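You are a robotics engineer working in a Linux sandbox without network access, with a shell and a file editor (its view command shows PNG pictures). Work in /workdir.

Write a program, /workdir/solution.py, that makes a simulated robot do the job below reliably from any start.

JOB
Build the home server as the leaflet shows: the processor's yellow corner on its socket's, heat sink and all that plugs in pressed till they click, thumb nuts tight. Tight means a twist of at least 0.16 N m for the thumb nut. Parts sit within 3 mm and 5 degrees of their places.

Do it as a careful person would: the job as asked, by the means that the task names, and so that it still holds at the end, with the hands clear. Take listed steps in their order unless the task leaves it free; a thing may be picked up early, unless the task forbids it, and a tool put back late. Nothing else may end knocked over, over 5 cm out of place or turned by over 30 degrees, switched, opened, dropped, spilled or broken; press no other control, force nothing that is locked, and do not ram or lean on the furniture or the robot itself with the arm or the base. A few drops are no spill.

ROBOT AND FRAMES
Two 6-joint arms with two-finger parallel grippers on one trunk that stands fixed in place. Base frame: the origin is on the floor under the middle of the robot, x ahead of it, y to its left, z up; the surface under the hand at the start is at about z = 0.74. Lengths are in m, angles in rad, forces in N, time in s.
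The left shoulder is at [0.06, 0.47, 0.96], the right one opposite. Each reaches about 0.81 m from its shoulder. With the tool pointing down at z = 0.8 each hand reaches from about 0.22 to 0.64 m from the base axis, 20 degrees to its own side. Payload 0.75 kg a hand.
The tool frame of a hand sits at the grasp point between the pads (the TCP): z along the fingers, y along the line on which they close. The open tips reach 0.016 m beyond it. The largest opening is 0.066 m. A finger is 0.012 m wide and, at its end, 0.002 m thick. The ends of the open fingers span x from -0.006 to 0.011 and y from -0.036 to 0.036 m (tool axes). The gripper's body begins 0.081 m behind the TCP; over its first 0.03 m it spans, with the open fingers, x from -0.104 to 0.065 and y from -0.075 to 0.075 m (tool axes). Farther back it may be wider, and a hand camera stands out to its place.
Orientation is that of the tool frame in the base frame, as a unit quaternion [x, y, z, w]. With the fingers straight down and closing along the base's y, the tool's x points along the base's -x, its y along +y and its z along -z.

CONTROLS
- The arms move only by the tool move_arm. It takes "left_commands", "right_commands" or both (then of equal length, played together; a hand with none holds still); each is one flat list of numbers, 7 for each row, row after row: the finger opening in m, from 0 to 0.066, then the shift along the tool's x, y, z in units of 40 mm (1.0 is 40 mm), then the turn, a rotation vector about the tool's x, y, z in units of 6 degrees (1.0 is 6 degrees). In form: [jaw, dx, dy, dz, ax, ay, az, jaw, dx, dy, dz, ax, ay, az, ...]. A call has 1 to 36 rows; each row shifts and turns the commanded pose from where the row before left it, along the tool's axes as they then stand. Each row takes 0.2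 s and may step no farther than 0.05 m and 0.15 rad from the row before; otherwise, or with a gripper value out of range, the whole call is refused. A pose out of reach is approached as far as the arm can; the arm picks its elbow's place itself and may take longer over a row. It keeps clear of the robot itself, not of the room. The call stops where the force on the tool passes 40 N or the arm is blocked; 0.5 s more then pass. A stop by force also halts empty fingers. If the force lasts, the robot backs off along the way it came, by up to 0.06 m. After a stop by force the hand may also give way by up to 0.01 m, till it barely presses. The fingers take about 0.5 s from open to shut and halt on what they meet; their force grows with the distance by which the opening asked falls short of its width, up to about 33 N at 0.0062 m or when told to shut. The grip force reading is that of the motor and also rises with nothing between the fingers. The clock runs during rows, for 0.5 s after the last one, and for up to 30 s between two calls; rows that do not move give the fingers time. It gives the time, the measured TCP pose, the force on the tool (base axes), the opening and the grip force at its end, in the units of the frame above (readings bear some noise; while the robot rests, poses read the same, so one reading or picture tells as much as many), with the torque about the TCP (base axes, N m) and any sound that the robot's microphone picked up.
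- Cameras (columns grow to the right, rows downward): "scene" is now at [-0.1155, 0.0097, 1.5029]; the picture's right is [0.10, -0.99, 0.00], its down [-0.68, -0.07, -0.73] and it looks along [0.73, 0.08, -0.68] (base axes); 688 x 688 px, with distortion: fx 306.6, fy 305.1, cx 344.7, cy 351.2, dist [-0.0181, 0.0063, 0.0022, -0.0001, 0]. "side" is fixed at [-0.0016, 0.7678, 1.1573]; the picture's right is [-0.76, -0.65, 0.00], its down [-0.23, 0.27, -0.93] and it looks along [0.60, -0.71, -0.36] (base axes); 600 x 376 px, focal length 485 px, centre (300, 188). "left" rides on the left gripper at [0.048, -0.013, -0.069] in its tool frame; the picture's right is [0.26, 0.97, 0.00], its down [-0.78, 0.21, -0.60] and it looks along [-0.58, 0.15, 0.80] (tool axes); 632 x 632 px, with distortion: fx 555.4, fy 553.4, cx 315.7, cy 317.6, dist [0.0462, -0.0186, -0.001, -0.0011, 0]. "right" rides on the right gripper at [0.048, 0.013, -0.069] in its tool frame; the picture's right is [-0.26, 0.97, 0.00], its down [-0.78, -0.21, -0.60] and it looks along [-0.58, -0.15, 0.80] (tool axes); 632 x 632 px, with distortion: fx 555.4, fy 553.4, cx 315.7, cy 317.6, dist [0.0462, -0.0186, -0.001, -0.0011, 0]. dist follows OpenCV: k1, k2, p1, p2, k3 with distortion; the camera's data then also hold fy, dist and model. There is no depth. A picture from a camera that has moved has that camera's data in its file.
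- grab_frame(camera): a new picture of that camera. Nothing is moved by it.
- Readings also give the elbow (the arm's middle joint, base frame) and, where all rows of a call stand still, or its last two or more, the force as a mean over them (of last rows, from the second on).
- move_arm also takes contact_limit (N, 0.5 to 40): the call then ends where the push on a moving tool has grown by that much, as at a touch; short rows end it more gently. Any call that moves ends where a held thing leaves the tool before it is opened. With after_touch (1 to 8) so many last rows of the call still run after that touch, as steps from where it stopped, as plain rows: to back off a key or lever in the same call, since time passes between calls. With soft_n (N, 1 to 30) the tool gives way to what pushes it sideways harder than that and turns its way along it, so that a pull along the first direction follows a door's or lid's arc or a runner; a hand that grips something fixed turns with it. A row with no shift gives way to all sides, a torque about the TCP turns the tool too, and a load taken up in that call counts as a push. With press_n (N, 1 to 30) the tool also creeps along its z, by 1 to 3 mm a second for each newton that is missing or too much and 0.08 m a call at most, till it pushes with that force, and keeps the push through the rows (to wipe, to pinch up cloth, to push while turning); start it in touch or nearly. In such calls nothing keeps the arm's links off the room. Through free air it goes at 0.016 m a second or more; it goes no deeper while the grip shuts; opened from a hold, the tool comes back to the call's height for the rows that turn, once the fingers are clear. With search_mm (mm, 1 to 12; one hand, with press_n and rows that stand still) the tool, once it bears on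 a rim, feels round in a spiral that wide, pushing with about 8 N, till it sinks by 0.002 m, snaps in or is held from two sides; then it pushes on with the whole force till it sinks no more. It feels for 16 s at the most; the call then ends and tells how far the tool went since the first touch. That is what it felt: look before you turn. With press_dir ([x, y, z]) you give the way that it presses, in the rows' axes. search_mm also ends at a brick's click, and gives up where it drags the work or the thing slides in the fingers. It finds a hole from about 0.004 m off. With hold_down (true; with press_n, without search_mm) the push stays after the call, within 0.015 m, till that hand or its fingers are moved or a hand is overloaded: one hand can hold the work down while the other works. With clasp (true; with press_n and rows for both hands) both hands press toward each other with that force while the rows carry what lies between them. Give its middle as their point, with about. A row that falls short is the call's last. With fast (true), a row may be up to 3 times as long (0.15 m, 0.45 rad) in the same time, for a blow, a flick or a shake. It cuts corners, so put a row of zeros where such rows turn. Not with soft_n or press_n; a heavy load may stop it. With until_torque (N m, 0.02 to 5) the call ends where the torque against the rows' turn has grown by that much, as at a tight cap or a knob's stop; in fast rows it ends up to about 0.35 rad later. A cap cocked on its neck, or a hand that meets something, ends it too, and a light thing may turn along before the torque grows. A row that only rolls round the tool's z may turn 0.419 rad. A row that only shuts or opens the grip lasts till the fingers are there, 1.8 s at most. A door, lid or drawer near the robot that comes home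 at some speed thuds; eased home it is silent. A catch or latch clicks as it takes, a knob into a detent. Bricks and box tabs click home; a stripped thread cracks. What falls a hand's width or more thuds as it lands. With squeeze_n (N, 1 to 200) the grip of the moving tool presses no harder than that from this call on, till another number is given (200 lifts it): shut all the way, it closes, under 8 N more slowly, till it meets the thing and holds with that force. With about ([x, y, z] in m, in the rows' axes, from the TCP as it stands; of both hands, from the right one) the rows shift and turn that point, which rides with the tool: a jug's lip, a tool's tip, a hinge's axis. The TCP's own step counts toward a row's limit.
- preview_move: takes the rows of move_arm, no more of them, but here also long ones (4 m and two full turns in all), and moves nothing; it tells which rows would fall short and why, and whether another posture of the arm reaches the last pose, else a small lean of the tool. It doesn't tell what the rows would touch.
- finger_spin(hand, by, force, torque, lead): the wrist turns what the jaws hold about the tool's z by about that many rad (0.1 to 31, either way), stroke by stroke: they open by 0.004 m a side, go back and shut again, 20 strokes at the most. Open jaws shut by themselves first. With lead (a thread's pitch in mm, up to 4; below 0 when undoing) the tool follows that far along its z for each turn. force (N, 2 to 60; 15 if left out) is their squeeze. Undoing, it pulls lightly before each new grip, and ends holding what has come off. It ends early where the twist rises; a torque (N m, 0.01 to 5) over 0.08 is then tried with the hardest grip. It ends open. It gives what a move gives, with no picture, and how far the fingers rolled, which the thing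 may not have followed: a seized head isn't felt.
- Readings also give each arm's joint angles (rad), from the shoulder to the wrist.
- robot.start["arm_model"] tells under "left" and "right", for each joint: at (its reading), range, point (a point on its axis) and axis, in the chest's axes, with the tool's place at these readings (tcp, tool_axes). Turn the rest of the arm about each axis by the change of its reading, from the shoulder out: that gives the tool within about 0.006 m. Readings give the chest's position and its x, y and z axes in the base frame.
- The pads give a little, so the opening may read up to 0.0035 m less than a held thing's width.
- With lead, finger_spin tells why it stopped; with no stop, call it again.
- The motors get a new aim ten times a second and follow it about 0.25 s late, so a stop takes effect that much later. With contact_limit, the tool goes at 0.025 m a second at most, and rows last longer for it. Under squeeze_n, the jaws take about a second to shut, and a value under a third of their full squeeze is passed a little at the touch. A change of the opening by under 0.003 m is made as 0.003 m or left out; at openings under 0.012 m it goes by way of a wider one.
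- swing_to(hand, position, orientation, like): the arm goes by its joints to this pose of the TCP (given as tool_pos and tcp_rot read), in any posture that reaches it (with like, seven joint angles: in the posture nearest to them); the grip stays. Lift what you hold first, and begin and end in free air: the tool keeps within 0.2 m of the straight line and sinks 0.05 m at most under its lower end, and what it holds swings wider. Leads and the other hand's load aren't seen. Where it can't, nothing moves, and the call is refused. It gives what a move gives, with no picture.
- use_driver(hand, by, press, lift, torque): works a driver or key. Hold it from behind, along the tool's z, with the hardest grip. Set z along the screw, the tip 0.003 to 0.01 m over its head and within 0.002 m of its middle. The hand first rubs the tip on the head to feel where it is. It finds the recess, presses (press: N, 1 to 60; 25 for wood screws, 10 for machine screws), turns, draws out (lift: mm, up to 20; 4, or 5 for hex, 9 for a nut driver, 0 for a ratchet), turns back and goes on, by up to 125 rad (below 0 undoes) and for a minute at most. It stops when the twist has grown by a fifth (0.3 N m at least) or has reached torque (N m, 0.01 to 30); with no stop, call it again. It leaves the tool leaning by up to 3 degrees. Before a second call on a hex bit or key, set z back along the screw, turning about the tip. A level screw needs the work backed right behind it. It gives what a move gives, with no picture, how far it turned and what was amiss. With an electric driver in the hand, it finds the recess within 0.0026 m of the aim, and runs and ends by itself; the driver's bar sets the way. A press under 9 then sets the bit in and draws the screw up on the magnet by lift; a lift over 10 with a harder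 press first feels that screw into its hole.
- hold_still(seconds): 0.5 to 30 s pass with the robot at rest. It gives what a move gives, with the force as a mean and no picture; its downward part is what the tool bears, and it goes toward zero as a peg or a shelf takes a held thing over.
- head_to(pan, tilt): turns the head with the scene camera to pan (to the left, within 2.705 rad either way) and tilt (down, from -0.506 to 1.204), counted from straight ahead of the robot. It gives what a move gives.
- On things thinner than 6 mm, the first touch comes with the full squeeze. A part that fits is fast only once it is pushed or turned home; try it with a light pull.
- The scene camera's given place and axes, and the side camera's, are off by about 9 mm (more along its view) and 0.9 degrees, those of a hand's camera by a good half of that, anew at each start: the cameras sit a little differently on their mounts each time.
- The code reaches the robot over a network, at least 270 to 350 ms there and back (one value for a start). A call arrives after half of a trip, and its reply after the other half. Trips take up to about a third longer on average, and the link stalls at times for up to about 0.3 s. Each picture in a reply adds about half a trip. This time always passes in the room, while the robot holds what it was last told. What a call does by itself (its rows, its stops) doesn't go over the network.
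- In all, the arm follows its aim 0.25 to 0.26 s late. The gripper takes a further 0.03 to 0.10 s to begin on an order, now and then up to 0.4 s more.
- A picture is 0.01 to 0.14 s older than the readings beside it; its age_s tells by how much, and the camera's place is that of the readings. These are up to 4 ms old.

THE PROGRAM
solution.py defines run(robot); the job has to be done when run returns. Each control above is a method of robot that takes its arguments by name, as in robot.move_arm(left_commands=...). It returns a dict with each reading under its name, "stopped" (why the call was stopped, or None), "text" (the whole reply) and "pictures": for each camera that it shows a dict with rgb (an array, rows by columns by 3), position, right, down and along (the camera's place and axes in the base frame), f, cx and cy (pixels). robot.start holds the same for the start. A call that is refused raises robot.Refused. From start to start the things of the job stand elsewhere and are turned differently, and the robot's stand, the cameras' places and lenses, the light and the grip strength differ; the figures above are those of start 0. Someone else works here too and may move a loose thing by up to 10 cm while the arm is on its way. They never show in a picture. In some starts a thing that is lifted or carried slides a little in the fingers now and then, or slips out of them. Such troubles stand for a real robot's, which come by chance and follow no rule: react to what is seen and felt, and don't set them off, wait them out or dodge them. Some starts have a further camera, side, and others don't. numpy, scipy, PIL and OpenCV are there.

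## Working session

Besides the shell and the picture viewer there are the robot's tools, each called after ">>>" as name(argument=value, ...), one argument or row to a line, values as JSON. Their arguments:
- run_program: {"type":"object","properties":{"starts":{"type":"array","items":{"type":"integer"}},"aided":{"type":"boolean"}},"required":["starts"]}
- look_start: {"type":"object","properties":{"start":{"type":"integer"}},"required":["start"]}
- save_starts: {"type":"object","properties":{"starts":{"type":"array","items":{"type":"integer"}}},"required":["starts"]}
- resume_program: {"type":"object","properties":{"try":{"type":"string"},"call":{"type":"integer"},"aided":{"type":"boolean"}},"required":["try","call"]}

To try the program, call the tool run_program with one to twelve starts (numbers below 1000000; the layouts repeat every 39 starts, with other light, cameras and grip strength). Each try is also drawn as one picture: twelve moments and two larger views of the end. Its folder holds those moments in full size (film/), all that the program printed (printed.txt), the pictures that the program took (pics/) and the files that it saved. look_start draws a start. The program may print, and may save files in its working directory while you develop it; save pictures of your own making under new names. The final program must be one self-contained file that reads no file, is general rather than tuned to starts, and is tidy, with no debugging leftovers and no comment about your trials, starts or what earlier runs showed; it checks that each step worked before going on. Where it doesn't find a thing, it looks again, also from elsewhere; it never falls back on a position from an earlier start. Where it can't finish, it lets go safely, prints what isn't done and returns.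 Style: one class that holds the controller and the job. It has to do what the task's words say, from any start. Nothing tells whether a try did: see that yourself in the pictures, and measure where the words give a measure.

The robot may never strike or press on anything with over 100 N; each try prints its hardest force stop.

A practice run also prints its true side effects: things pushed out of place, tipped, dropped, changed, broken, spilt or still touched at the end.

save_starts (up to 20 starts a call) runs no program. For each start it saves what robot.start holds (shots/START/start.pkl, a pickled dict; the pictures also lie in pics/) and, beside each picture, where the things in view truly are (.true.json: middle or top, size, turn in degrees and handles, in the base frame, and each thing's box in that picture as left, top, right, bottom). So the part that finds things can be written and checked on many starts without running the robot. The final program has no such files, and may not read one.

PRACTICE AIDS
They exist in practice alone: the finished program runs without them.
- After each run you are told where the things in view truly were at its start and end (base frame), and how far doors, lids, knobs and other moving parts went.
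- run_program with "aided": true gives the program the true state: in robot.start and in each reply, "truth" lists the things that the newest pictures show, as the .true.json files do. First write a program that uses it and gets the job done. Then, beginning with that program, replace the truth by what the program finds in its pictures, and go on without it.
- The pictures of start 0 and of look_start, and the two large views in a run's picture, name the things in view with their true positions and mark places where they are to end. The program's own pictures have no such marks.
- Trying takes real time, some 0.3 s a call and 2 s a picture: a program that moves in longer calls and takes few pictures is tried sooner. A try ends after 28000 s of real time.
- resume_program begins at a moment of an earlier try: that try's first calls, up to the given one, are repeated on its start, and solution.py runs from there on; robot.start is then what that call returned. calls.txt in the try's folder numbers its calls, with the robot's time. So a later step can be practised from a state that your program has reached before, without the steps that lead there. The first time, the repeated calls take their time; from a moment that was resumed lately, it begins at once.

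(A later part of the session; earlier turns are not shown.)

```bash
cd /workdir && sed -n 271,524p src/50_class.py
```

```text
    def refined(self, side, place):
        """The joint readings, which are coarse, mended to agree with the tool's place as read."""
        rates = jacobian(self.chain[side], self.angles[side])[:3]
        miss = place - self.tool_read(side)[:3, 3]
        return self.angles[side] + rates.T @ np.linalg.solve(rates @ rates.T + 0.04 ** 2 * np.eye(3), miss)

    def note(self, reply):
        for side in SIDES:
            self.angles[side] = np.array(reply[f"{side}_joint angles"])[JOINTS]
            self.angles[side] = self.refined(side, np.array(reply[f"{side}_tool_pos"]))
            self.gap[side] = reply[f"{side}_finger_gap"]
            self.force[side] = np.array(reply[f"{side}_force"])

    def call(self, control, **arguments):
        before = dict(self.angles)
        reply = getattr(self.robot, control)(**arguments)
        self.note(reply)
        self.heard += str(reply.get("heard") or "")
        for side in SIDES:
            travel = norm(self.angles[side] - before[side])
            self.believe(f"{side} play", np.zeros(6), np.eye(6) * 0.0006 ** 2)
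            self.loosen(f"{side} joints", np.eye(6) * min(travel, 1.0) * 0.0003 ** 2)
        return reply

    def solve(self, side, pose):
        """The readings at which the tool truly is at pose, or None."""
        angles = inverse(self.chain[side], pose)
        return None if angles is None else angles - self.value[f"{side} joints"]

    def play(self, aims, step=0.035, still=1, **options):
        """Leads the arms' commands through lists of joint angles, in rows of at most step (m)."""
        tracks = {side: [self.aim[side]] for side in aims}
        for stage in zip(*aims.values()):
            count = 1
            for side, aim in zip(aims, stage):
                span = tracks[side][-1] + np.linspace(0, 1, 4)[:, None] * (aim - tracks[side][-1])
                moves = [apart(b, a) for a, b in itertools.pairwise(forward(self.chain[side], q) for q in span)]
                longest = max(max(norm(move[:3]) / step, norm(move[3:]) / min(0.125, 6 * step)) for move in moves)
                count = max(count, int(3 * longest) + 1)
            for side, aim in zip(aims, stage):
                tracks[side] += list(np.linspace(tracks[side][-1], aim, count + 1)[1:])
        rows = {}
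        for side, track in tracks.items():
            track += track[-1:] * still
            poses = [forward(self.chain[side], angles) for angles in track]
            rows[side] = [np.r_[self.jaw[side], untwist(inv(a) @ b) / ([0.04] * 3 + [6 * DEG] * 3)]
                          for a, b in itertools.pairwise(poses)]
        total = len(rows[side])
        for first in range(0, total, 36):
            reply = self.call("move_arm", **options, **{f"{side}_commands": np.ravel(part[first:first + 36]).tolist()
                                                        for side, part in rows.items()})
            for side, track in tracks.items():
                self.aim[side] = track[min(first + 36, total)]
                if reply["stopped"]:
                    self.aim[side] = self.angles[side]
            if reply["stopped"]:
                break
        return reply

    def lead(self, side, angles):
        """By how much the commands must run ahead of the joints; the shoulder rubs more as the arm reaches out."""
        reach = norm((forward(self.chain[side], angles)[:3, 3] - self.chain[side]["point"][1])[:2])
        return self.trend[side] * self.slack[side] / 2 * [1, 0.25 + reach / 0.6, 1, 1, 1, 1]

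    def aims_for(self, side, postures):
        """Commands that bring the joints to these readings in turn, in spite of their friction."""
        aims, last = [], np.where(STICKY, self.angles[side], self.asked[side])
        for posture in postures:
            moving = np.abs(posture - last) > STEADY
            self.trend[side] = np.where(moving, np.sign(posture - last), self.trend[side])
            last = np.where(moving | ~STICKY, posture, last)
            aims.append(last + self.sag[side] + self.lead(side, last))
        self.asked[side] = last
        return aims

    def drive(self, side, path, free=True, **options):
        """Moves an arm through a list of readings; a move that is to be free of any touch teaches sag and friction."""
        before, trend = self.angles[side], self.trend[side]
        stopped = self.play({side: self.aims_for(side, path)}, **options)["stopped"]
        if free and stopped:
            raise Trouble(f"the {side} hand was stopped on its way")
        if free:
            near = norm(self.asked[side] - before) < 0.15
            beyond = (self.angles[side] - self.asked[side]) * self.trend[side]
            turned = near & STICKY & (trend * self.trend[side] < 0)
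            self.slack[side] = np.clip(self.slack[side] - 0.6 * turned * beyond, 0, 2.2 * SLACK)
            sag = self.aim[side] - self.angles[side] - self.lead(side, self.angles[side])
            sag = self.sag[side] + np.where(STICKY, 1, 0.4 if near else 0.8) * (sag - self.sag[side])
            self.sag[side] = np.clip(sag, -0.1, 0.1)

    def learn_friction(self, side):
        """Rocks the big joints to and fro in free air."""
        posture = self.angles[side]
        for way in (1, -1, 1, -1):
            self.drive(side, [posture - way * 0.012 * STICKY], still=2)

    def straight(self, side, goal, start=None):
        """The readings along a straight line to goal, or None."""
        start = self.where(side) if start is None else start
        count = int(max(norm(apart(goal, start)[:3]) / 0.012, norm(apart(goal, start)[3:]) / 0.1)) + 1
        path = [self.solve(side, between(start, goal, k / count)) for k in range(1, count + 1)]
        return None if any(angles is None for angles in path) else path

    def glide(self, side, goal, step=0.015, **options):
        path = self.straight(side, goal)
        if path is None:
            raise Trouble(f"the {side} hand cannot reach that far")
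        self.drive(side, path, step=step, **options)

    def posture_for(self, side, goal, point, height=1.0 * MM, lean=0.9 * DEG, caution=1.0):
        """Readings that put a point of the tool at its place in the pose goal, sparing the joints that stick."""
        scale = np.array([0.5 * MM, 0.5 * MM, height, lean, lean, 0.5 * DEG])
        tool = self.where(side)
        miss = apart(goal @ frame(point), tool @ frame(point)) / scale
        rates = adjoint(frame(-tool[:3, :3] @ point)) @ jacobian(self.chain[side], self.true_angles(side))
        rates /= scale[:, None]
        options = []
        for big in itertools.product((0, 1), repeat=3):
            used = rates * np.r_[big, 1, 1, 1]
            step = np.linalg.solve(used.T @ used + 30 * np.eye(6), used.T @ miss)
            risk = caution * FICKLE * big * np.where(step[:3] * self.trend[side][:3] > 0, 0.35, 1)
            options.append((norm(miss - rates @ step) ** 2 + ((rates[:, :3] * risk) ** 2).sum(), step))
        step = min(options, key=lambda option: option[0])[1]
        room = self.angles[side][2] - STRAIGHTEST_ELBOW + 0.06
        return self.angles[side] + step * min(1, 0.3 / max(norm(step), 1e-6), max(room, 0) / -min(step[2], -1e-6))

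    def settle(self, side, goal, point=(0, 0, 0), within=1.0 * MM, height=1.5 * MM, lean=1.3 * DEG):
        """Brings a point of the tool to its place in the pose goal, in free air; tells whether it got near."""
        for caution in (1, 1, 0.4, 0.4, 0.4, None):
            miss = apart(goal @ frame(point), self.where(side) @ frame(point))
            if caution is None or (norm(miss[:2]) < within and abs(miss[2]) < height and norm(miss[3:]) < lean):
                return norm(miss[:2]) < 0.004 and abs(miss[2]) < 0.006
            self.drive(side, [self.posture_for(side, goal, point, height, caution=caution)], step=0.012, still=2)

    def strain(self, side, point, force):
        """By how much the commands must lead the joints for a point of the tool to push with this force."""
        rates = jacobian(self.chain[side], self.true_angles(side))
        return rates.T @ np.r_[force, np.cross(self.where(side)[:3, :3] @ point, force)] / STIFFNESS

    def bear(self, side, goal, point, forces, guided=False, **options):
        """Leads the tool to goal and has its point push with each force in turn, by winding up the joints."""
        aim = self.aims_for(side, [self.posture_for(side, goal, point, *(2 * MM, 0.2 * DEG)[:2 * guided])])[0]
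        aims = [aim + self.strain(side, point, force) for force in forces]
        return self.play({side: aims}, **{"step": 0.012, "still": 2, **options})

    def relax(self, side, lean=0.0):
        """Takes the load off a hand where it is, but for a lean (N) downward."""
        self.trend[side], self.asked[side] = np.zeros(6), self.angles[side]
        self.play({side: [self.angles[side] + self.sag[side] + self.strain(side, np.zeros(3), -lean * UP)]}, step=0.02)

    def set_jaw(self, side, opening, **options):
        self.jaw[side] = float(np.clip(opening, 0, OPEN))
        return self.call("move_arm", **{f"{side}_commands": [self.jaw[side], 0, 0, 0, 0, 0, 0]}, **options)

    def clearance(self, side, points, gap=None):
        """A function that gives the room round the hand and what it holds, at a pose of the tool."""
        hand = bounds(hand_blocks(side, max(self.gap[side], self.jaw[side]) if gap is None else gap))
        load = self.held[side]
        if load is None:
            return lambda pose: room_around(hand, pose, points)
        boxes, grasp = bounds(SHAPES[load]), self.value[load]
        return lambda pose: min(room_around(hand, pose, points), room_around(boxes, pose @ grasp, points))

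    def in_way_of(self, side):
        """Points on all that a hand must keep clear of: the things, the other hand and its load."""
        blocks, load = hand_blocks(other(side), max(self.gap[other(side)], 0.02)), self.held[other(side)]
        clouds = [self.obstacles(), carry(self.where(other(side)), skin(blocks, 15))]
        return np.concatenate(clouds + ([carry(self.where(load), skin(SHAPES[load]))] if load else []))

    def lifted(self, side, pose, height, retreat=0.0):
        """Readings that raise the tool from pose to height, drawn towards its shoulder as need be, then by retreat."""
        inward = self.chain[side]["point"][1] - pose[:3, 3]
        inward *= [1, 1, 0] / np.hypot(*inward[:2])
        path, drawn = [], 0.0
        for rise in np.arange(height - pose[2, 3], 0, -0.015)[::-1]:
            while drawn < 0.2:
                angles = self.solve(side, shifted(pose, UP * rise + inward * drawn))
                if angles is not None:
                    path.append(angles)
                    break
                drawn += 0.002
        back = self.solve(side, shifted(pose, UP * max(height - pose[2, 3], 0) + inward * (drawn + retreat)))
        return path + [back] if retreat and back is not None else path

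    def lift(self, side, by, step=0.015, start=None):
        start = self.where(side) if start is None else start
        self.drive(side, self.lifted(side, start, start[2, 3] + by), step=step)

    def route(self, side, goal, end):
        """The lowest clear way to a pose and its readings, end: how much it cuts into the margins, and its readings."""
        room, start = self.clearance(side, self.in_way_of(side)), self.where(side)
        ends = [(room(pose) - 0.003, pose) for pose in (start, goal)]
        routes = []
        heights = (0, *np.arange(min(start[2, 3], goal[2, 3]) + 0.03, TABLE_Z + 0.4, 0.03))
        for retreat, height in itertools.product((0, 0.12), heights):
            if retreat and min(risk for risk, _ in routes) < 0.3:
                break
            up, down = self.lifted(side, start, height, retreat), self.lifted(side, goal, height, retreat)[::-1]
            route = up + up[-1:] + down[:1] + down + [end]
            worst = 0.0
            for a, b in itertools.pairwise([self.angles[side], *route]):
                count = int(np.abs((b - a) * [1, 1, 1, 0.5, 0.5, 0.25]).max() / 0.025) + 2
                for angles in np.linspace(a, b, count)[1:]:
                    pose = forward(self.chain[side], angles + self.value[f"{side} joints"])
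                    wanted = min(0.028, *(least + 0.4 * norm(apart(pose, near) * [1, 1, 0, 0.1, 0.1, 0.1])
                                          for least, near in ends))
                    worst = max(worst, (wanted - room(pose)) / max(wanted, 0.01))
            routes.append((worst + 0.002 * len(routes), route))
            if worst < 0.1:
                break
        return min(routes, key=lambda option: option[0])

    def travel(self, side, goal, end=None, detour=True):
        """Takes the tool to a pose (or its readings, end) in free air, over or round whatever stands in between."""
        end = self.solve(side, goal) if end is None else end
        if end is None:
            raise Trouble(f"the {side} hand cannot reach that far")
        if np.abs(end - self.angles[side]).max() < 0.02 and abs(self.gap[side] - self.jaw[side]) < 0.003:
            return
        risk, route = self.route(side, goal, end)
        if risk > 0.5 and detour:
            self.park(side)
            risk, route = self.route(side, goal, end)
        if risk > 0.85:
            raise Trouble(f"the {side} hand has no clear way")
        last = route[-2] if len(route) > 1 else self.angles[side]
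        route.insert(-1, end + (last - end) * min(1, 0.03 / max(norm(last - end), 1e-6)))
        self.drive(side, route, step=0.025 if self.held[side] else 0.04, still=2)

    def park(self, side, aside=0.36):
        self.travel(side, frame((0.36, aside if side == "left" else -aside, TABLE_Z + 0.31), DOWN), detour=False)

    def view_of(self, side, target, distance, heading, tilt):
        """The tool's pose at which its camera has target in the clear upper part of its picture."""
        axes = rot("z", heading) @ rot("y", -tilt) @ DOWN
        eye = self.value[f"{side} camera"]
        return frame(target - axes @ carry(eye, np.array([0, -0.28, 0.96]) * distance), axes)

    def vantage(self, side, target, distance, heading=None, tilt=0.0, weight=2.0):
        """Takes a hand to where its camera sees target, as nearly as asked; weight ranks the tilt over the heading."""
        away = target - self.chain[side]["point"][1]
        heading = np.arctan2(away[1], away[0]) if heading is None else heading
        room = self.clearance(side, self.in_way_of(side), None if self.held[side] else OPEN)
        ways = itertools.product(np.arange(-180, 180, 15) * DEG, np.arange(-10, 51, 10) * DEG, (1, 1.2, 1.45))
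        for turn, lean, farther in sorted(ways, key=lambda w: abs(w[0]) + weight * abs(w[1] - tilt) + 2 * w[2]):
            pose = self.view_of(side, target, distance * farther, heading + turn, lean)
            angles = self.solve(side, pose)
            if angles is not None and ease_of(self.chain[side], angles) > 0.15 and room(pose) >= 0.03:
                if not self.held[side] and room(self.where(side)) > 0.01:
                    self.jaw[side] = OPEN
                self.travel(side, pose)
                return True
        return False
```

```bash
cd /workdir && cat src/55_stage.py
```

```text
    # ------------------------------------------------------------ finding the things

    def overview(self):
        """Finds the chassis and the two trays beside it in a picture from the head; gives that picture."""
        for attempt, (pan, tilt) in enumerate(((0, 0), (0, 0.85), (0.2, 0.7), (-0.2, 0.95))):
            for side in SIDES:
                self.park(side, 0.36 + 0.05 * attempt)
            if attempt:
                self.call("head_to", pan=pan, tilt=tilt)
            for name in ("scene camera", "chassis", *TRAYS):
                self.value.pop(name, None)
                self.parent[name] = None
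            pic = self.look("scene")
            if self.hunt(pic, "chassis", lying(0.47, 0, 0), 0.22) and all(
                    self.hunt(pic, tray, lying(0.47, self.where("chassis")[1, 3] + aside, 0), 0.2)
                    for tray, aside in zip(TRAYS, (0.28, -0.28))):
                return pic
        raise Trouble("the chassis and its trays are not in sight")

    def near_edge(self, pic):
        """Where the bright table top begins in front of the robot."""
        ahead, aside = np.arange(0.15, 0.5, 0.002), np.arange(-0.4, 0.4, 0.01)
        points = np.stack(np.broadcast_arrays(ahead[:, None], aside, TABLE_Z), -1)
        uv = pixels(pic, carry(inv(self.where(pic["camera"])), points)).astype(np.float32)
        blue = np.percentile(cv2.remap(smooth(pic, 1.0), uv, None, cv2.INTER_LINEAR)[..., 2], 70, axis=1)
        return ahead[np.argmax(blue > 0.75 * blue.max())]

    def survey(self):
        """Finds the things and the table's edge, and lets each hand learn its errors by looking at them."""
        self.parent.update({name: part["on"] for name, part in PARTS.items()})
        self.nested = set(PARTS) - {"clear cover"}
        pic = self.overview()
        for name, part in PARTS.items():
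            self.believe(name, spot(part["home"]), spread_of((0.4, 0.4, 0.2, 0.2, 0.2, 0.4)), part["on"])
        for side, tray, inward in zip(SIDES, TRAYS, (-DEG, DEG)):
            for distance, heading, tilt in ((0.34, 20, 0), (0.25, -80, 0), (0.25, 110, 0), (0.25, 30, 35)):
                if self.vantage(side, self.where(tray)[:3, 3] + 0.03 * UP, distance, heading * inward, tilt * DEG):
                    self.locate(self.look(side), tray)
            self.find(side, "chassis")
            self.learn_friction(side)
            self.park(side)
        self.find("right", "clear cover")
        self.table_edge = self.near_edge(pic)
        self.home = {name: self.where(name) for name in ("chassis", *TRAYS)}

    def look_for(self, side, name, place, turn=0, tilt=0):
        """Looks for a thing from over a place, and tells whether it was found; a nut's stance shows best aslant."""
        support, kind, outward = self.parent[name], kind_of(name), place - self.chain[side]["point"][1]
        distance, least = {"chassis": (0.33, 0.4), "cover": (0.38, 0.62)}.get(kind, (0.27, 0.4))
        heading, tilt = np.arctan2(outward[1], outward[0]) + turn * DEG, 20 if kind == "nut" else tilt
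        if not self.vantage(side, place + 0.02 * UP, distance, heading, tilt * DEG):
            return False
        pic, doubts = self.look(side), [spread_of((s, s, 0, 0, 0, s / 2)) for s in (0.5, 6)]
        if support:
            self.locate(pic, support, 0.3)
        if kind == "nut":
            return (self.entered(name) and self.see(pic, name, doubts[:1], 0.5)) or self.hunt_nut(pic, name)
        share = self.see(pic, name, doubts, least)
        return share > 0.65 or self.hunt(pic, name, self.where(name), 0.14, max(share + 0.1, 0.5)) or share > 0

    def find(self, side, name):
        """Looks for a thing from above, and from other sides if need be, till it is found."""
        place = self.where(name)[:3, 3]
        if not any(self.look_for(side, name, place, *view) for view in ((0, 0), (60, 10), (-60, 10))):
            raise Trouble(f"the {name} is not to be found")

    def hand_at(self, name, place):
        """The hand that is to take a part from a place: the one that fits it or, for a far nut, the nearer one."""
        side = hand_for(name)
        own, others = (norm((place - self.chain[hand]["point"][1])[:2]) for hand in (side, other(side)))
        return other(side) if kind_of(name) == "nut" and own > max(others, 0.58) else side

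    def track_down(self, name):
        """Finds a part anew; a nut may have rolled anywhere on the table."""
        sweep = [np.array([x, y, TABLE_Z]) for y in (0.15, -0.15, 0.35, -0.35) for x in (0.33, 0.55)]
        for place in (self.where(name)[:3, 3], *sweep) if kind_of(name) == "nut" else ():
            self.park(other(self.hand_at(name, place)))
            if self.look_for(self.hand_at(name, place), name, place):
                break
        side = self.hand_at(name, self.where(name)[:3, 3])
        self.park(other(side))
        self.find(side, name)

    # ------------------------------------------------------------ sliding the chassis and the trays

    def holds_on(self, side, name, path, opening):
        """The ways for a hand to hold a thing: how many poses of its path each can follow, a merit, and the grip."""
        riders = [part for part in PARTS if self.parent[part] == name]
        room, passing = (self.clearance(side, points[points[:, 2] > TABLE_Z + 0.015], opening)
                         for points in (self.obstacles(), self.obstacles(ignore=[name, *riders])))
        options = []
        for grip, cost in handles_of(name):
            eases = []
            for pose in path:
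                angles = self.solve(side, pose @ grip)
                if angles is None or ease_of(self.chain[side], angles) < 0.15:
                    break
                eases.append(ease_of(self.chain[side], angles))
            approach = [path[0] @ grip @ frame((0, 0, -back)) for back in (0, 0.025, 0.05)]
            merit = self.merit(side, approach, room) if eases else 0
            if merit > 0:
                count = next((k for k in range(len(eases)) if passing(path[k] @ grip) < 0.004), len(eases))
                options.append((count, merit + min(eases) - cost, grip))
        return options

    def choose_holds(self, sides, name, path, opening):
        """Grips for one hand, or for two that keep apart, and how many poses of the path they can follow."""
        hand = hand_blocks("left", opening)
        boxes, points = bounds(hand), skin(hand, 15)
        teams = itertools.product(*(self.holds_on(side, name, path, opening) for side in sides))
        for team in sorted(teams, key=lambda team: (-min(hold[0] for hold in team), -sum(hold[1] for hold in team))):
            count, grips = min(hold[0] for hold in team), [hold[2] for hold in team]
            if count < min(3, len(path)):
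                break
            spans = [(pose @ grips[0] - pose @ grips[-1])[1, 3] for pose in path[:count]]
            left, right = path[0] @ grips[0], path[0] @ grips[-1]
            if len(sides) == 1 or (min(spans) > 0.1 and room_around(boxes, left, carry(right, points)) >= 0.03):
                return count, dict(zip(sides, grips))
        raise Trouble(f"the {name} cannot be taken hold of")

    def haul(self, sides, path):
        """Leads what the hands hold along a path, learning on the way how hard each must pull; ends at a snag."""
        grips = {side: inv(path[0]) @ self.where(side) for side in sides}
        pulls = {side: np.zeros(3) for side in sides}
        for k, pose in enumerate(path[1:] + path[-1:] * 4, 2):
            postures = {side: self.solve(side, pose @ grips[side]) for side in sides}
            if any(angles is None for angles in postures.values()):
                return
            aims = {side: [self.aims_for(side, [postures[side]])[0] + self.strain(side, PINCH, pulls[side])]
                    for side in sides}
            if self.play(aims, step=0.007, still=0)["stopped"] or min(self.gap[side] for side in sides) < 0.001:
                return
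            misses = {side: (carry(pose @ grips[side], PINCH) - carry(self.where(side), PINCH))[:2] for side in sides}
            worst = max(norm(miss) for miss in misses.values())
            if (k >= len(path) and worst < 0.004) or worst > 0.032:
                return
            for side, miss in misses.items():
                give = jacobian(self.chain[side], self.true_angles(side))[:2]
                more = 0.8 * np.linalg.solve(give / STIFFNESS @ give.T, miss)
                pull = pulls[side][:2] + more * min(1, 6 / max(norm(more), 1))
                pulls[side][:2] = pull * min(1, 20 / max(norm(pull), 1))

    def footing(self, sides):
        """A level frame that goes along with what these hands hold."""
        tools = [self.where(side) for side in sides]
        points = np.array([carry(tool, PINCH) for tool in tools])
        across = points[0] - points[1] if len(sides) == 2 else tools[0][:3, 1]
        return lying(*points.mean(0)[:2], np.arctan2(across[1], across[0]))

    def shove(self, name, *goals):
        """Slides the chassis with both hands, or a tray with one, by way of these poses."""
        sides = SIDES if name == "chassis" else (SIDES[TRAYS.index(name)],)
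        path = [self.where(name)]
        for start, goal in itertools.pairwise((path[0], *goals)):
            span = apart(goal, start)
            count = int((norm(span[:2]) + 0.13 * abs(span[5])) / 0.018) + 1
            path += [between(start, goal, k / count) for k in range(1, count + 1)]
        opening = 0.032 if name == "chassis" else 0.014
        for side in SIDES:
            self.park(side)
        count, grips = self.choose_holds(sides, name, path, opening)
        for side in sides:
            self.reach_for(side, name, grips[side], opening)
        for side in sides:
            self.set_jaw(side, 0)
        before = inv(self.footing(sides)) @ self.where(name)
        self.haul(sides, path[:count])
        for side in sides:
            self.relax(side)
        self.value[name] = self.footing(sides) @ before
        self.loosen(name, spread_of((3, 3, 0, 0, 0, 1.5)))
        for side in sides:
            self.set_jaw(side, opening)
            self.back_off(side)
        for side in sides[::-1]:
            self.park(side)
        self.locate(self.look("scene"), name, 0.3)

    def slide(self, name, goal, within, turn=np.pi):
        """Shoves a thing till it is within this distance and turn of goal."""
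        for _ in range(5):
            miss = apart(goal, self.where(name))
            if norm(miss[:2]) < within and abs(miss[5]) < turn:
                return
            self.shove(name, goal)
        raise Trouble(f"the {name} does not slide into place")

    def make_room(self, low, high):
        """Slides the trays outward till the table is clear from y = low to y = high."""
        for name, sign, limit in zip(TRAYS, (1, -1), (high, low)):
            for _ in range(3):
                tray = self.where(name)
                need = sign * (limit - inner_rim(tray, sign))
                if need < 0.006:
                    break
                way = [shifted(tray, (0, sign * (need + 0.006), 0))]
                if name == "cover tray":
                    self.straighten_cover()
                    if self.home[name][1, 3] - way[0][1, 3] > 0.02:
                        # Out at the table's end the tray only passes along the front, clear of what stands behind.
                        nearer = (min(0, self.table_edge + 0.1 - tray[0, 3]), 0, 0)
                        way = [shifted(tray, nearer), shifted(way[0], nearer)]
                self.shove(name, *way)

    def make_way(self, name):
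        """Slides the parts tray farther out if the chassis leaves the hand no room to take a part from it."""
        if self.parent[name] == "parts tray" and name != "processor":
            if self.choose_grip("left", name, self.where(name))[0] < 0:
                self.make_room(np.inf, self.where("chassis")[1, 3] + 0.17)

    def straighten_cover(self):
        """Lays a cover that hangs over its tray's rim back in the middle."""
        name, home = "clear cover", spot(PARTS["clear cover"]["home"])
        off = untwist(inv(home) @ self.value[name])
        if self.parent[name] == "cover tray" and norm(off[:2]) + 0.1 * abs(wrap(off[5], np.pi)) > 0.018:
            self.park("left")
            self.fetch("right", name, "cover tray", home)
            self.set_down("right", name)

    def spare_reach(self, name, chassis):
        """How much farther off a part's seat could be for its hand, with the chassis at this pose."""
        kind = kind_of(name)
        place = carry(chassis, np.array(PARTS[name]["seat"]) * MM * (kind in REACH))
        return REACH.get(kind, 0.556) - norm((place - self.chain[hand_for(name)]["point"][1])[:2])

    def work_place(self, names, ahead, margin):
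        """The pose for the chassis at which the first of these parts, and most after it, are in reach."""
        def worth(place):
            spares = [self.spare_reach(name, place) for name in names]
            served = len(list(itertools.takewhile(lambda spare: spare >= margin, spares)))
            return served, min(spares[0], margin), -abs(place[1, 3] - self.home["chassis"][1, 3])

        height = self.where("chassis")[2, 3]
        return max((lying(ahead, y, -np.pi / 2, height) for y in np.arange(-0.1, 0.14, 0.003)), key=worth)

    def turn_chassis(self, work):
        """Turns the chassis round, well back from the table's edge and clear of the trays."""
        aside = max(inner_rim(self.where("cover tray"), -1) + 0.158, work[1, 3] - 0.035)
        pivot = (max(0.4, self.table_edge + 0.15), aside, work[2, 3])
        self.make_room(min(work[1, 3] - 0.124, aside - 0.158), max(work[1, 3] + 0.124, aside + 0.158))
        self.slide("chassis", frame(pivot, self.where("chassis")[:3, :3]), 0.012)
        self.slide("chassis", frame(pivot, work[:3, :3]), 0.03, 15 * DEG)

    def stage(self, names):
        """Stands the chassis square on the table where the first of these parts is in reach."""
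        ahead = max(0.365, self.table_edge + 0.1)
        for attempt in range(6):
            chassis = self.where("chassis")
            askew, beyond = abs(wrap(yaw_of(chassis) + np.pi / 2)), chassis[0, 3] - ahead
            if askew < 7 * DEG and -0.015 < beyond < 0.025 and self.spare_reach(names[0], chassis) > 0:
                return
            work = self.work_place(names, ahead, 0.008 + 0.003 * attempt)
            if askew > 22 * DEG:
                self.turn_chassis(work)
            self.make_room(work[1, 3] - 0.124, work[1, 3] + 0.124)
            self.shove("chassis", work)
        raise Trouble("the chassis does not slide into place")

    def tidy_up(self):
        """Slides the trays back to where they stood, with the server between them."""
        astray = [name for name in TRAYS if norm(apart(self.home[name], self.where(name))[:2]) > 0.03]
        rims = [inner_rim(self.home[name], sign) for name, sign in zip(TRAYS, (1, -1))]
        chassis = self.where("chassis")
        if astray and not rims[1] + 0.11 < chassis[1, 3] < rims[0] - 0.11:
            self.slide("chassis", shifted(chassis, (0, np.mean(rims) - chassis[1, 3], 0)), 0.02)
        for name, sign, rim in zip(TRAYS, (1, -1), rims):
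            if name in astray:
                short = max(0, sign * (self.where("chassis")[1, 3] - rim) + 0.124)
                goal, tray = shifted(self.home[name], (0, sign * short, 0)), self.where(name)
                self.shove(name, shifted(goal, (tray[0, 3] - goal[0, 3], 0, 0)), goal)
                self.slide(name, goal, 0.018, 15 * DEG)
```

```bash
cd /workdir && cat src/60_parts.py
```

```text
    # ------------------------------------------------------------ taking a part

    def merit(self, side, poses, room):
        """How well the tool can pass through these poses; below 0 if it cannot."""
        postures = [self.solve(side, pose) for pose in poses]
        if any(angles is None for angles in postures):
            return -9.0
        ease = min(ease_of(self.chain[side], angles) for angles in postures)
        twisted = max(0.1 * abs(angles[3]) + 0.02 * abs(angles[5]) for angles in postures)
        space = min(room(pose) for pose in poses)
        return min(ease, 0.7) - twisted + min(space, 0.012) / 0.012 if space > 0.002 else space / 0.004 - 1.5

    def berth(self, name):
        """By how much the fingers open beyond a part; the least touch would tip the processor off its pedestal."""
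        return 0.024 if name == "processor" and name in self.nested else 0.012

    def choose_grip(self, side, name, place):
        """The best grip for taking a part to place: its merit, the grip, its width, and the place, turned to suit."""
        kind, entry = kind_of(name), PARTS[name]["entry"] * MM
        points = self.obstacles(ignore=(name,))
        if kind == "processor":
            points = points[points[:, 2] > TABLE_Z + 0.027]
        rises = (0.04, entry / 2, entry + 0.024) if kind == "tube" else (0, entry / 2, entry + 0.012)
        start, options = self.where(name), []
        for grip, width, cost in grips_of(name, name in self.nested):
            wide, room = (self.clearance(side, points, width + more) for more in (self.berth(name) - 0.003, 0.009))
            taking = [(self.merit(side, (pose, raised(pose, 0.03), pose @ frame((0, 0, -0.04))), wide), turn)
                      for turn in turns_of(name) for pose in [start @ turn @ grip]]
            putting = [(self.merit(side, [raised(place @ turn @ grip, rise) for rise in rises], room), turn)
                       for turn in turns_of(name)]
            (take, first), (put, second) = (max(ways, key=lambda way: way[0]) for ways in (taking, putting))
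            options.append((min(take, put) + 0.2 * max(take, put) - cost, min(take, put),
                            first @ grip, width, place @ second @ inv(first)))
        return max(options, key=lambda option: option[0])[1:]

    def reach_for(self, side, name, grip, opening):
        """Takes the open fingers round a thing, after a last look at it from just short of there."""
        kind = kind_of(name)
        standoffs = [self.where(name) @ grip @ frame((0, 0, -back)) for back in (0.06, 0.05, 0.04)]
        self.jaw[side] = opening
        self.travel(side, next((pose for pose in standoffs if self.solve(side, pose) is not None), standoffs[-1]))
        pic = self.look(side)
        shares = [self.see(pic, self.parent[name] or name, [spread_of((1.5, 1.5, 0, 0, 0, 0.4))], 0.35)]
        if name in PARTS:
            shares.append(self.see(pic, name, [spread_of((s, s, 0, 0, 0, s)) for s in (0.3, 3)]))
        if shares[-1] < PLAINLY.get(kind, 0) and name not in self.confirmed:
            raise Trouble(f"the {name} is not where it was")
        if name == "processor" and not self.mark_agrees(pic):
            raise Trouble("the processor's yellow corner is not where it was")
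        goal = self.where(name) @ grip
        self.settle(side, goal @ frame((0, 0, -0.032)), within=2 * MM, height=4 * MM)
        fine = kind in (*TRAYS, "processor", "nut")
        self.glide(side, raised(goal, fine * 0.003))
        if not self.settle(side, goal, within=1.5 * MM, height=0.7 * MM if fine else 2 * MM):
            raise Trouble(f"the fingers do not get round the {name}")

    def back_off(self, side, by=0.05):
        """Draws the open fingers straight back."""
        tool = self.where(side)
        path = self.straight(side, tool @ frame((0, 0, -by))) or self.lifted(side, tool, tool[2, 3] + by)
        self.drive(side, path, step=0.015)

    def play_in_hand(self, name, sigmas):
        return doubt_in(self.value[name], spread_of(sigmas))

    def fetch(self, side, name, support, place):
        """Takes hold of a part with a grip that also suits the place on a support that it is bound for."""
        merit, grip, width, goal = self.choose_grip(side, name, self.where(support) @ place)
        if merit < -2:
            raise Trouble(f"the {side} hand has no good grip on the {name}")
        self.bound[name] = support, inv(self.where(support)) @ goal
        self.reach_for(side, name, grip, width + self.berth(name))
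        self.set_jaw(side, 0)
        if not abs(self.gap[side] - width) < 0.0024:
            self.set_jaw(side, width + 0.012)
            raise Trouble(f"the fingers missed the {name}")
        # The pads centre and square the part, but leave it free to slide between them.
        error = untwist(inv(self.where(side)) @ self.where(name) @ grip) * [1, 0, 1, 0, 1, 0]
        self.believe(name, twist(error) @ inv(grip), 0, side)
        self.loosen(name, self.play_in_hand(name, (0.7, 0.3, 0.7, 0.4, 0.6, 0.6)))
        self.nested.discard(name)
        self.held[side] = name
        if not self.entered(name):
            self.lift(side, 0.045 if kind_of(name) == "tube" else 0.028, step=0.008)
            self.check_hold(side)

    def still_holds(self, side):
        name = self.held[side]
        return self.gap[side] > max(min(PARTS[name]["size"][:2]) * MM * (name != "clear cover") - 0.005, 0.0015)

    def check_hold(self, side):
        if not self.still_holds(side):
            raise Trouble(f"the {self.held[side]} has slipped out of the fingers")

    # ------------------------------------------------------------ putting it in its place

    def goal_of(self, name):
        support, place = self.bound[name]
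        return self.where(support) @ place

    def bound_for_seat(self, name):
        support, place = self.bound[name]
        return support == "chassis" and norm((place - spot(PARTS[name]["seat"]))[:2, 3]) < 0.005

    def tool_for(self, name, rise):
        """The tool's pose that has the held part this high over its goal."""
        return raised(self.goal_of(name), rise) @ inv(self.value[name])

    def rise_of(self, name):
        return self.where(name)[2, 3] - self.goal_of(name)[2, 3]

    def overhang(self, name):
        """How far the fingertips reach below a held part."""
        return 0.017 - self.value[name][2, 3]

    def entered(self, name):
        """Whether a part has got into its guides or onto its post."""
        off = carry(inv(self.where("chassis") @ spot(PARTS[name]["seat"])), self.where(name)[:3, 3])
        return norm(off[:2]) < (7 if kind_of(name) == "tube" else 4) * MM and off[2] < (PARTS[name]["entry"] - 2) * MM

    def watch(self, side, name, turn=0):
        """Takes the idle hand to where its camera sees, from the side, how a part goes in."""
        kind, inward = kind_of(name), -1 if side == "left" else 1
        if kind in REACH:
            distance, heading, tilt = {"tube": (0.3, 50, 25), "cover": (0.36, 60, 20), "nut": (0.32, 90, 40)}[kind]
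            target = carry(self.where("chassis"), np.array([*PARTS[name]["seat"][:2], 125]) * MM)
        else:
            distance, heading, tilt = 0.42, 90, 30
            target = self.where("chassis")[:3, 3] + 0.06 * UP
        weight = 0.6 if kind == "tube" else 2
        if not self.vantage(side, target, distance, inward * (heading + turn) * DEG, tilt * DEG, weight):
            raise Trouble(f"the {side} hand finds no place to watch from")

    def hover(self, name):
        """The tool's pose from which a held part is lined up; a nut must not hide its post, and a tube may slide."""
        return self.tool_for(name, (PARTS[name]["entry"] + {"nut": 30, "tube": 26}.get(kind_of(name), 14)) * MM)

    def suit_goal(self, side, name):
        """Turns a held part's goal to suit the way it lies in the fingers; tells whether the hand gets there."""
        support, place = self.bound[name]
        options = []
        for turn in turns_of(name):
            self.bound[name] = support, place @ turn
            poses = [between(self.tool_for(name, 0), self.hover(name), share) for share in
                     ((0.3, 1) if self.bound_for_seat(name) else (0, 0.3))]
            options.append((self.merit(side, poses, lambda pose: 1), place @ turn))
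        merit, place = max(options, key=lambda option: option[0])
        self.bound[name] = support, place
        return merit > 0

    def carry_over(self, side, name):
        """Brings a held part to just over its seat, with the other hand watching."""
        if kind_of(name) in REACH:
            self.travel(side, self.hover(name))
            self.watch(other(side), name, 75 * (kind_of(name) == "tube"))
        elif norm(apart(self.hover(name), self.where(side))[:2]) > 0.02:
            for over in self.lifted(side, self.hover(name), self.tool_for(name, 0.145)[2, 3])[-1:]:
                self.travel(side, forward(self.chain[side], over + self.value[f"{side} joints"]), over)
        self.check_hold(side)
        if not self.locate(self.look(other(side)), "chassis", 0.3):
            raise Trouble("the chassis is not where it was")
        if norm(apart(self.hover(name), self.where(side))[:3]) > 0.02:
            self.travel(side, self.hover(name))

    def sight(self, side, name):
        """Finds out by eye how a held part lies in the fingers, and where its seat is; gives the share of it seen."""
        kind = kind_of(name)
        eye = side if kind in ("processor", "heat sink", "nut") else other(side)
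        self.check_hold(side)
        for camera in (eye,) if kind == "tube" else dict.fromkeys((side, eye)):
            pic = self.look(camera)
            self.see(pic, "chassis", least=0.33)
        return self.see_in_hand(pic, name)

    def see_in_hand(self, pic, name):
        slides = [self.play_in_hand(name, (s, 0.05, s, 0.05, t, 0.05)) for s, t in ((0.2, 0.2), (3, 3), (8, 5))]
        return self.see(pic, name, slides, enough=0.92)

    def line_up(self, side, name, turns):
        """Puts a held part just over its seat; a tube's end is looked at from two sides."""
        for turn, rise, within in zip(turns, (0.006, 0.003), (1.5 * MM, 0.7 * MM)):
            if kind_of(name) == "tube":
                self.watch(other(side), name, turn)
            if self.sight(side, name) > 0.6 or turn == turns[-1]:
                rise += max(PARTS[name]["entry"] * MM, self.overhang(name))
                near = self.settle(side, self.tool_for(name, rise), self.value[name][:3, 3], within, 2 * MM)
        if not near:
            raise Trouble(f"the {name} cannot be lined up")

    def push(self, side, name, force, wiggle=0.0, by=0.002):
        """Pushes a held part down its way, with a side force of wiggle (N) that goes round, or across, to free it."""
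        angles = np.arange(9) * np.pi * (0.875 if name == "clear cover" else 0.5)
        forces = [np.array([wiggle * np.cos(a), wiggle * np.sin(a), -force]) for a in angles]
        self.bear(side, self.tool_for(name, self.rise_of(name) - by), self.value[name][:3, 3],
                  (forces if wiggle else []) + [-force * UP], guided=kind_of(name) not in ("tube", "nut"))

    def aim_aside(self, name, misses):
        """Moves a part's goal out from its seat along a spiral, the farther the more often it has missed."""
        aside = rot("z", 2.4 * misses)[:, 0] * 0.8 * np.sqrt(max(misses - 1, 0) % 16)
        self.bound[name] = "chassis", frame((PARTS[name]["seat"] + aside) * MM, self.bound[name][1][:3, :3])

    def enter(self, side, name):
        """Lines a held part up and feels it into its guides or onto its post."""
        kind, entry = kind_of(name), PARTS[name]["entry"] * MM
        for turns in ((75, 0), (0, 75), (75, -20), (-20, 95)):
            self.aim_aside(name, self.misses * (kind != "processor"))
            self.line_up(side, name, turns)
            inside = max(entry - 0.003, 0.002, self.overhang(name) + 0.002) + 0.0015 * (kind == "nut")
            self.bear(side, self.tool_for(name, max(entry - 0.004, self.overhang(name))), self.value[name][:3, 3],
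                      [0 * UP], step=0.004)
            # A tube would swivel in the fingers if it were rubbed about on its post.
            for wiggle in (0,) if kind == "tube" else (0, 2):
                if self.rise_of(name) > inside:
                    self.push(side, name, 4, wiggle)
            if kind in PLUGS and inside < self.rise_of(name) < entry - 0.0013:
                self.push(side, name, 9, 2)
            if kind == "tube" and self.rise_of(name) <= inside:
                self.glide(side, self.tool_for(name, entry - 0.015), step=0.008, free=False)
                self.sight(side, name)
            if kind == "nut" and self.rise_of(name) <= inside + 0.0005:
                self.push(side, name, 3, 1.5)
                inside -= 0.001
            within = 0.0012 if self.overhang(name) > 0.002 else 0.0025 if kind == "nut" else 0.004
            if self.rise_of(name) <= inside and norm(apart(self.goal_of(name), self.where(name))[:2]) < within:
                return
            self.misses += 1
            self.draw_out(side, name)
        raise Trouble(f"the {name} does not go in")

    def draw_out(self, side, name):
        """Lifts a held part that has missed its seat, and may have shifted in the fingers, clear of it."""
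        self.relax(side)
        self.lift(side, apart(self.hover(name), self.where(side))[2], step=0.008)
        self.loosen(name, self.play_in_hand(name, (1, 0.3, 1, 0.5, 1.5, 0.5)))

    def press_home(self, side, name):
        """Pushes a held part straight down, ever harder till it clicks, and then once more."""
        for _ in range(4):
            if self.rise_of(name) > 0.009:
                self.push(side, name, 3, by=min(self.rise_of(name) - 0.004, 0.015))
        for force, wiggle in ((10, 0), (18, 0), (25, 0), (25, 3), (31, 0), (31, 0)):
            self.push(side, name, force, wiggle)
            if wiggle and "snap" in self.heard:
                # A part that was jogged out of its catch may have dropped back in unheard.
                self.heard += "snap"
            if self.has_clicked():
                self.push(side, name, min(force + 5, 28))
                return
        if name == "boot stick":
            self.draw_out(side, name)
            raise Trouble(f"the {name} has missed its port")

    def has_clicked(self):
        """Whether a click has been heard, and no pop of a catch letting go since."""
        return self.heard.rfind("snap") > self.heard.rfind("pop")

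    def run_down(self, side, name):
        """Leads a held tube down its post as far as there is room for the hand."""
        hand, points = bounds(hand_blocks(side, self.gap[side] + 0.009)), self.in_way_of(side)
        rise = 0.05
        while rise > 0.006 and self.solve(side, self.tool_for(name, rise - 0.005)) is not None and room_around(
                hand, self.tool_for(name, rise - 0.005), points) > 0.005:
            rise -= 0.005
        self.glide(side, self.tool_for(name, rise), step=0.01, free=False)

    def bed_down(self, side, name):
        """Leads the held cover down its posts and jiggles it off their shoulders till it is seen on the tubes."""
        self.push(side, name, 3, by=self.rise_of(name))
        for wiggle in (2, 3, 4, 5, 4):
            self.push(side, name, 3, wiggle)
            self.loosen(name, self.play_in_hand(name, (1, 0.5, 2, 0.5, 1, 0.5)))
            self.sight(side, name)
            if self.rise_of(name) < 1.1 * MM:
                return

    def let_go(self, side, name):
        """Opens the fingers round a part that has got to its goal."""
        support, place = self.bound[name]
        kind = kind_of(name)
        rise = 0 if kind in ("tube", "processor") else max(0.0, self.rise_of(name))
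        if kind not in ("processor", "nut"):
            self.relax(side, 4 * self.has_clicked())
        self.set_jaw(side, self.gap[side] + {"card": 11, "tube": 11 if support == "chassis" else 24}.get(kind, 9) * MM)
        self.held[side] = None
        self.believe(name, raised(place, rise), spread_of((1, 1, 2, 1, 1, 1)), support)

    def set_down(self, side, name):
        """Stands a held part on the place that it is bound for, and feels it into its holder if it has one."""
        kind = kind_of(name)
        depth = {"card": 0.019, "stick": 0.0075}.get(kind, 0)
        for _ in range(5):
            self.travel(side, self.tool_for(name, depth + 0.018))
            self.check_hold(side)
            pic = self.look(side)
            self.see(pic, self.bound[name][0], least=0.33)
            if kind != "tube":
                self.see_in_hand(pic, name)
            self.settle(side, self.tool_for(name, depth + 0.005), self.value[name][:3, 3], (1 if depth else 2) * MM)
            if not depth:
                break
            self.push(side, name, 3, 2, by=0.007)
            if self.rise_of(name) < depth - 0.003:
                break
            self.relax(side)
        self.push(side, name, 2, by=self.rise_of(name))
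        self.let_go(side, name)
        self.believe(name, self.bound[name][1], spread_of((2, 2, 0.5, 0.3, 0.3, 2)), self.bound[name][0])
        self.lift(side, 0.035)

    def sits(self, camera, name):
        """Looks whether a part is in its seat; a tube that is on its post drops all the way."""
        pic = self.look(camera)
        self.see(pic, "chassis", least=0.33)
        seen = self.see(pic, name, (0.0, spread_of((2, 2, 3, 3, 3, 3))), 0.33)
        off = untwist(inv(self.goal_of(name)) @ self.where(name)) / UNITS
        if name == "processor":
            return seen > 0 and norm(off) < 1.2 and self.mark_agrees(pic)
        within, height = {"cover": (4.5, 4.5), "tube": (3, 7)}.get(kind_of(name), (2.7, 2.7))
        return seen > 0 and norm(off[:2]) < within and abs(off[2]) < height and norm(off[3:5]) < 4.5

    def rest_for(self, name):
        """A support, and a place on it, to put a part by: its own place on its tray, a tube beside its peg.

        A nut goes on the front of the cover, where both hands reach it."""
        if kind_of(name) == "nut":
            return "chassis", spot((np.clip(self.where("chassis")[1, 3] / MM, -60, 60), -70, 130))
        return PARTS[name]["on"], spot(np.add(PARTS[name]["home"], (0, 22 * (kind_of(name) == "tube"), 0)))

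    def put_by(self, side, name):
        """Frees a hand of the part that it holds."""
        if self.bound_for_seat(name):
            self.bound[name] = self.rest_for(name)
            self.suit_goal(side, name)
        self.set_down(side, name)
```

```bash
cd /workdir && cat src/70_job.py
```

```text
    # ------------------------------------------------------------ the thumb nuts

    def roll(self, side, opening, angle, step=0.41, **options):
        """Sets the fingers, then rolls the tool about its own axis to an angle, counted clockwise from mid-range."""
        way = np.sign(self.chain[side]["axis"][5] @ self.chain[side]["tool"][:3, 2])
        self.jaw[side] = opening
        by = angle - way * self.aim[side][5]
        count = int(abs(by) / step) + 1
        rows = [opening, 0, 0, 0, 0, 0, 0] + [opening, 0, 0, 0, 0, 0, by / count / (6 * DEG)] * count
        reply = self.call("move_arm", **{f"{side}_commands": rows}, **options)
        self.aim[side] = self.angles[side] if reply["stopped"] else np.r_[self.aim[side][:5], way * angle]
        self.asked[side] = np.r_[self.asked[side][:5], self.angles[side][5]]
        return reply

    def centre_on(self, side, name, aside=0.0012):
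        """Puts the open fingers evenly round a nut on its post, which then lies aside of the tool's axis."""
        axes = rot("z", yaw_of(self.where(side) @ frame(axes=DOWN))) @ DOWN
        goal = frame(self.goal_of(name)[:3, 3] + 0.0215 * UP, axes) @ frame((-aside, 0, 0))
        self.settle(side, goal, within=1.3 * MM, lean=3 * DEG)
        if self.trend[side][LIFTING].any():
            # With their commands still leading, shoulder and elbow would creep on while the wrist rolls.
            self.trend[side] = np.where(LIFTING, 0, self.trend[side])
            at_rest = self.angles[side] + self.sag[side] + self.strain(side, PINCH, -UP)
            self.play({side: [np.where(LIFTING, at_rest, self.aim[side])]}, step=0.02, still=0)

    def twist_of(self, side, name, angle):
        """The torque that a nut bears: what a short turn takes with it in the fingers, less what it takes without."""
        self.set_jaw(side, NUT_OPENING)
        self.see(self.look(other(side)), "chassis", [spread_of((1.5, 1.5, 0, 0, 0, 0.5))], 0.33)
        self.centre_on(side, name)
        self.roll(side, NUT_OPENING, angle - 0.2)
        self.centre_on(side, name, PINCH[0])
        idle = self.roll(side, NUT_OPENING, angle, 0.08)[f"{side}_moment"][2]
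        torque = self.roll(side, 0, angle + 0.34, 0.08)[f"{side}_moment"][2] - idle
        if self.gap[side] < 0.018:
            raise Trouble(f"the {name} is not on its post")
        return torque

    def tighten(self, side, name, twists):
        """Gives a nut that has stopped a few short, hard turns; tells by the twists so far whether it is tight."""
        for angle in (-0.34, -0.17, 0.0):
            twists.append(self.twist_of(side, name, angle))
            if twists[-1] > 1.35 * TIGHT or sum(torque > TIGHT for torque in twists) > 1:
                return True
            if max(twists) < TIGHT / 2:
                break
        return False

    def stroke(self, side, name, step, lean):
        """Turns a nut by one stroke, leaning (N) on it; tells whether it stopped or the fingers rolled off it."""
        self.roll(side, NUT_OPENING, -2.8)
        self.centre_on(side, name)
        load = self.strain(side, PINCH, -lean * UP)
        if lean:
            self.jaw[side] = 0
            self.play({side: [self.aim[side] + load]}, still=0)
        if self.roll(side, 0, 2.8, step, until_torque=0.15)["stopped"] or self.gap[side] < 0.0215:
            return True
        if lean:
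            self.jaw[side] = NUT_OPENING
            self.play({side: [self.aim[side] - load]}, still=0)
        return False

    def screw_down(self, side, name):
        """Turns a nut down its post till it is tight; before its thread has taken, it must not be lifted at all."""
        brisk, twists = min(4, self.rise_of(name) / MM - 1.5), []
        if self.where(side)[2, 2] > -np.cos(5 * DEG):
            self.set_jaw(side, NUT_OPENING)
            self.centre_on(side, name)
        for k in range(13):
            if self.stroke(side, name, 0.41 if k < brisk else 0.17, 5 * (k < 2)) and self.tighten(side, name, twists):
                self.set_jaw(side, NUT_OPENING)
                self.believe(name, self.bound[name][1], spread_of((0.4, 0.4, 2, 0.5, 0.5, 1)), "chassis")
                return
        raise Trouble(f"the {name} does not get tight")

    def serve(self, name):
        """Gets a nut upright and within reach of the hand that fits it, if need be by way of lying on its rim."""
        own, seat = hand_for(name), self.where("chassis") @ spot(PARTS[name]["seat"])
        for _ in range(5):
            side, toppled = self.hand_at(name, self.where(name)[:3, 3]), self.where(name)[2, 2] < 0.9
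            if not toppled and (side == own or self.choose_grip(own, name, seat)[0] > 0):
                return
            support, place = self.rest_for(name)
            if toppled and self.choose_grip(side, name, self.where(support) @ place)[0] < -1.5:
                place = place @ nut_lying(90, 90)
            self.park(other(side))
            self.fetch(side, name, support, place)
            self.set_down(side, name)
            if toppled:
                self.track_down(name)
        raise Trouble(f"the {name} cannot be stood upright")

    # ------------------------------------------------------------ the job

    def fit(self, name):
        """Takes a part from wherever it is to its seat and makes it fast."""
        side, kind = hand_for(name), kind_of(name)
        if kind == "nut" and not self.held[side]:
            self.serve(name)
        if kind in REACH:
            self.park(other(side))
        else:
            self.watch(other(side), name)
        if not self.held[side]:
            self.fetch(side, name, "chassis", spot(PARTS[name]["seat"]))
        if not self.entered(name):
            self.heard = ""
            self.carry_over(side, name)
            self.enter(side, name)
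        elif kind in REACH:
            self.watch(other(side), name)
        if kind == "tube":
            self.run_down(side, name)
        elif kind == "cover":
            self.bed_down(side, name)
        elif kind in PLUGS:
            self.press_home(side, name)
        tool = self.where(side)
        self.aim_aside(name, 0)
        self.let_go(side, name)
        if kind == "nut":
            self.screw_down(side, name)
        self.lift(side, 0.042, start=None if kind == "nut" else tool)
        seated = self.sits(side if kind == "processor" else other(side), name)
        if kind in PLUGS and not self.has_clicked():
            raise Trouble(f"the {name} has not clicked")
        if not (seated or self.has_clicked() or self.sits(side, name)):
            raise Trouble(f"the {name} does not sit in its place")
        self.believe(name, spot(PARTS[name]["seat"]), spread_of((0.4, 0.4, 0.2, 0.2, 0.2, 0.4)), "chassis")
        self.fitted.add(name)
        self.nested.update({name} - {"clear cover"})

    def lose(self, side):
        """Notes that a part has left the fingers; it is expected on whatever was under it."""
        name, self.held[side] = self.held[side], None
        part, support = PARTS[name], self.support_at(self.where(name)[:3, 3])
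        pose, doubt = inv(self.where(support)) @ self.where(name), (2, 2, 2.5, 1, 1, 2)
        if support != "chassis":
            at_home = support == part["on"] and norm((pose - spot(part["home"]))[:2, 3]) < 0.01
            place = lying(*pose[:2, 3], yaw_of(pose), part["home"][2] * MM if at_home else 0.003)
        elif norm((pose - spot(part["seat"]))[:2, 3]) < 0.005:
            place = spot(part["seat"])
        else:
            place = lying(*pose[:2, 3], yaw_of(pose), 0.13 if "clear cover" in self.fitted else 0.02)
            doubt = (6, 6, 7, 6, 6, 5)
        self.believe(name, place, spread_of(doubt), support)

    def withdraw(self, side):
        """Takes a hand up and away from whatever it touches."""
        self.relax(side)
        name = self.held[side]
        if name and not self.still_holds(side):
            self.lose(side)
        elif name and self.entered(name):
            self.let_go(side, name)
        if not self.held[side] and self.jaw[side] == 0:
            self.set_jaw(side, self.gap[side] + 0.012)
        if self.where(self.held[side] or side)[2, 3] < TABLE_Z + 0.22:
            if self.held[side]:
                self.lift(side, 0.05)
            else:
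                self.back_off(side)

    def regroup(self, name):
        """Gets the hands free after a mishap and finds the chassis and a part anew."""
        for side in SIDES:
            self.withdraw(side)
        for side in SIDES:
            self.park(side)
        self.locate(self.look("scene"), "chassis", 0.3)
        self.find("right" if self.held["left"] else "left", "chassis")
        self.confirmed = {"chassis"}
        if name and name not in self.held.values():
            before = self.where(name)
            self.track_down(name)
            if norm(apart(self.where(name), before)[:2]) < 0.005:
                self.confirmed.add(name)

    def persist(self, step, name=None):
        """Does a step of the job; after a mishap it looks again and takes the step up from there."""
        self.confirmed, self.misses = set(), 0
        for attempt in range(9):
            try:
                if attempt:
                    self.regroup(name)
                return step()
            except (Trouble, self.robot.Refused) as trouble:
                print(f"Trouble: {trouble}")
        raise Trouble(f"the {name} could not be fitted" if name else "the trays could not be put back")

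    def install(self, names):
        """Fits the first of these parts, with the chassis stood within reach for it."""
        for side, load in self.held.items():
            if load and not (self.bound_for_seat(load) and (self.entered(load) or self.suit_goal(side, load))):
                self.put_by(side, load)
        if not any(self.held.values()):
            self.stage(names)
            self.make_way(names[0])
        self.fit(names[0])

    def give_up(self):
        """Lays down whatever the hands hold and takes them clear."""
        busy = list(SIDES)
        for side in SIDES * 3:
            try:
                if side in busy:
                    self.withdraw(side)
                    if self.held[side]:
                        self.put_by(side, self.held[side])
                    self.park(side)
                    busy.remove(side)
            except (Trouble, self.robot.Refused) as trouble:
                print(f"The {side} hand is not yet clear: {trouble}")

    def build(self):
        names = [name for name in PARTS if name not in self.fitted]
        try:
            self.survey()
            while names:
                self.persist(lambda: self.install(names), names[0])
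                names.pop(0)
            self.persist(self.tidy_up)
            for side in SIDES:
                self.park(side)
            print("The server is built.")
        except (Trouble, self.robot.Refused) as trouble:
            self.give_up()
            print(f"Stopped: {trouble}. Not done: {', '.join(names) or 'tidying up'}.")


def run(robot):
    ServerBuilder(robot).build()
```

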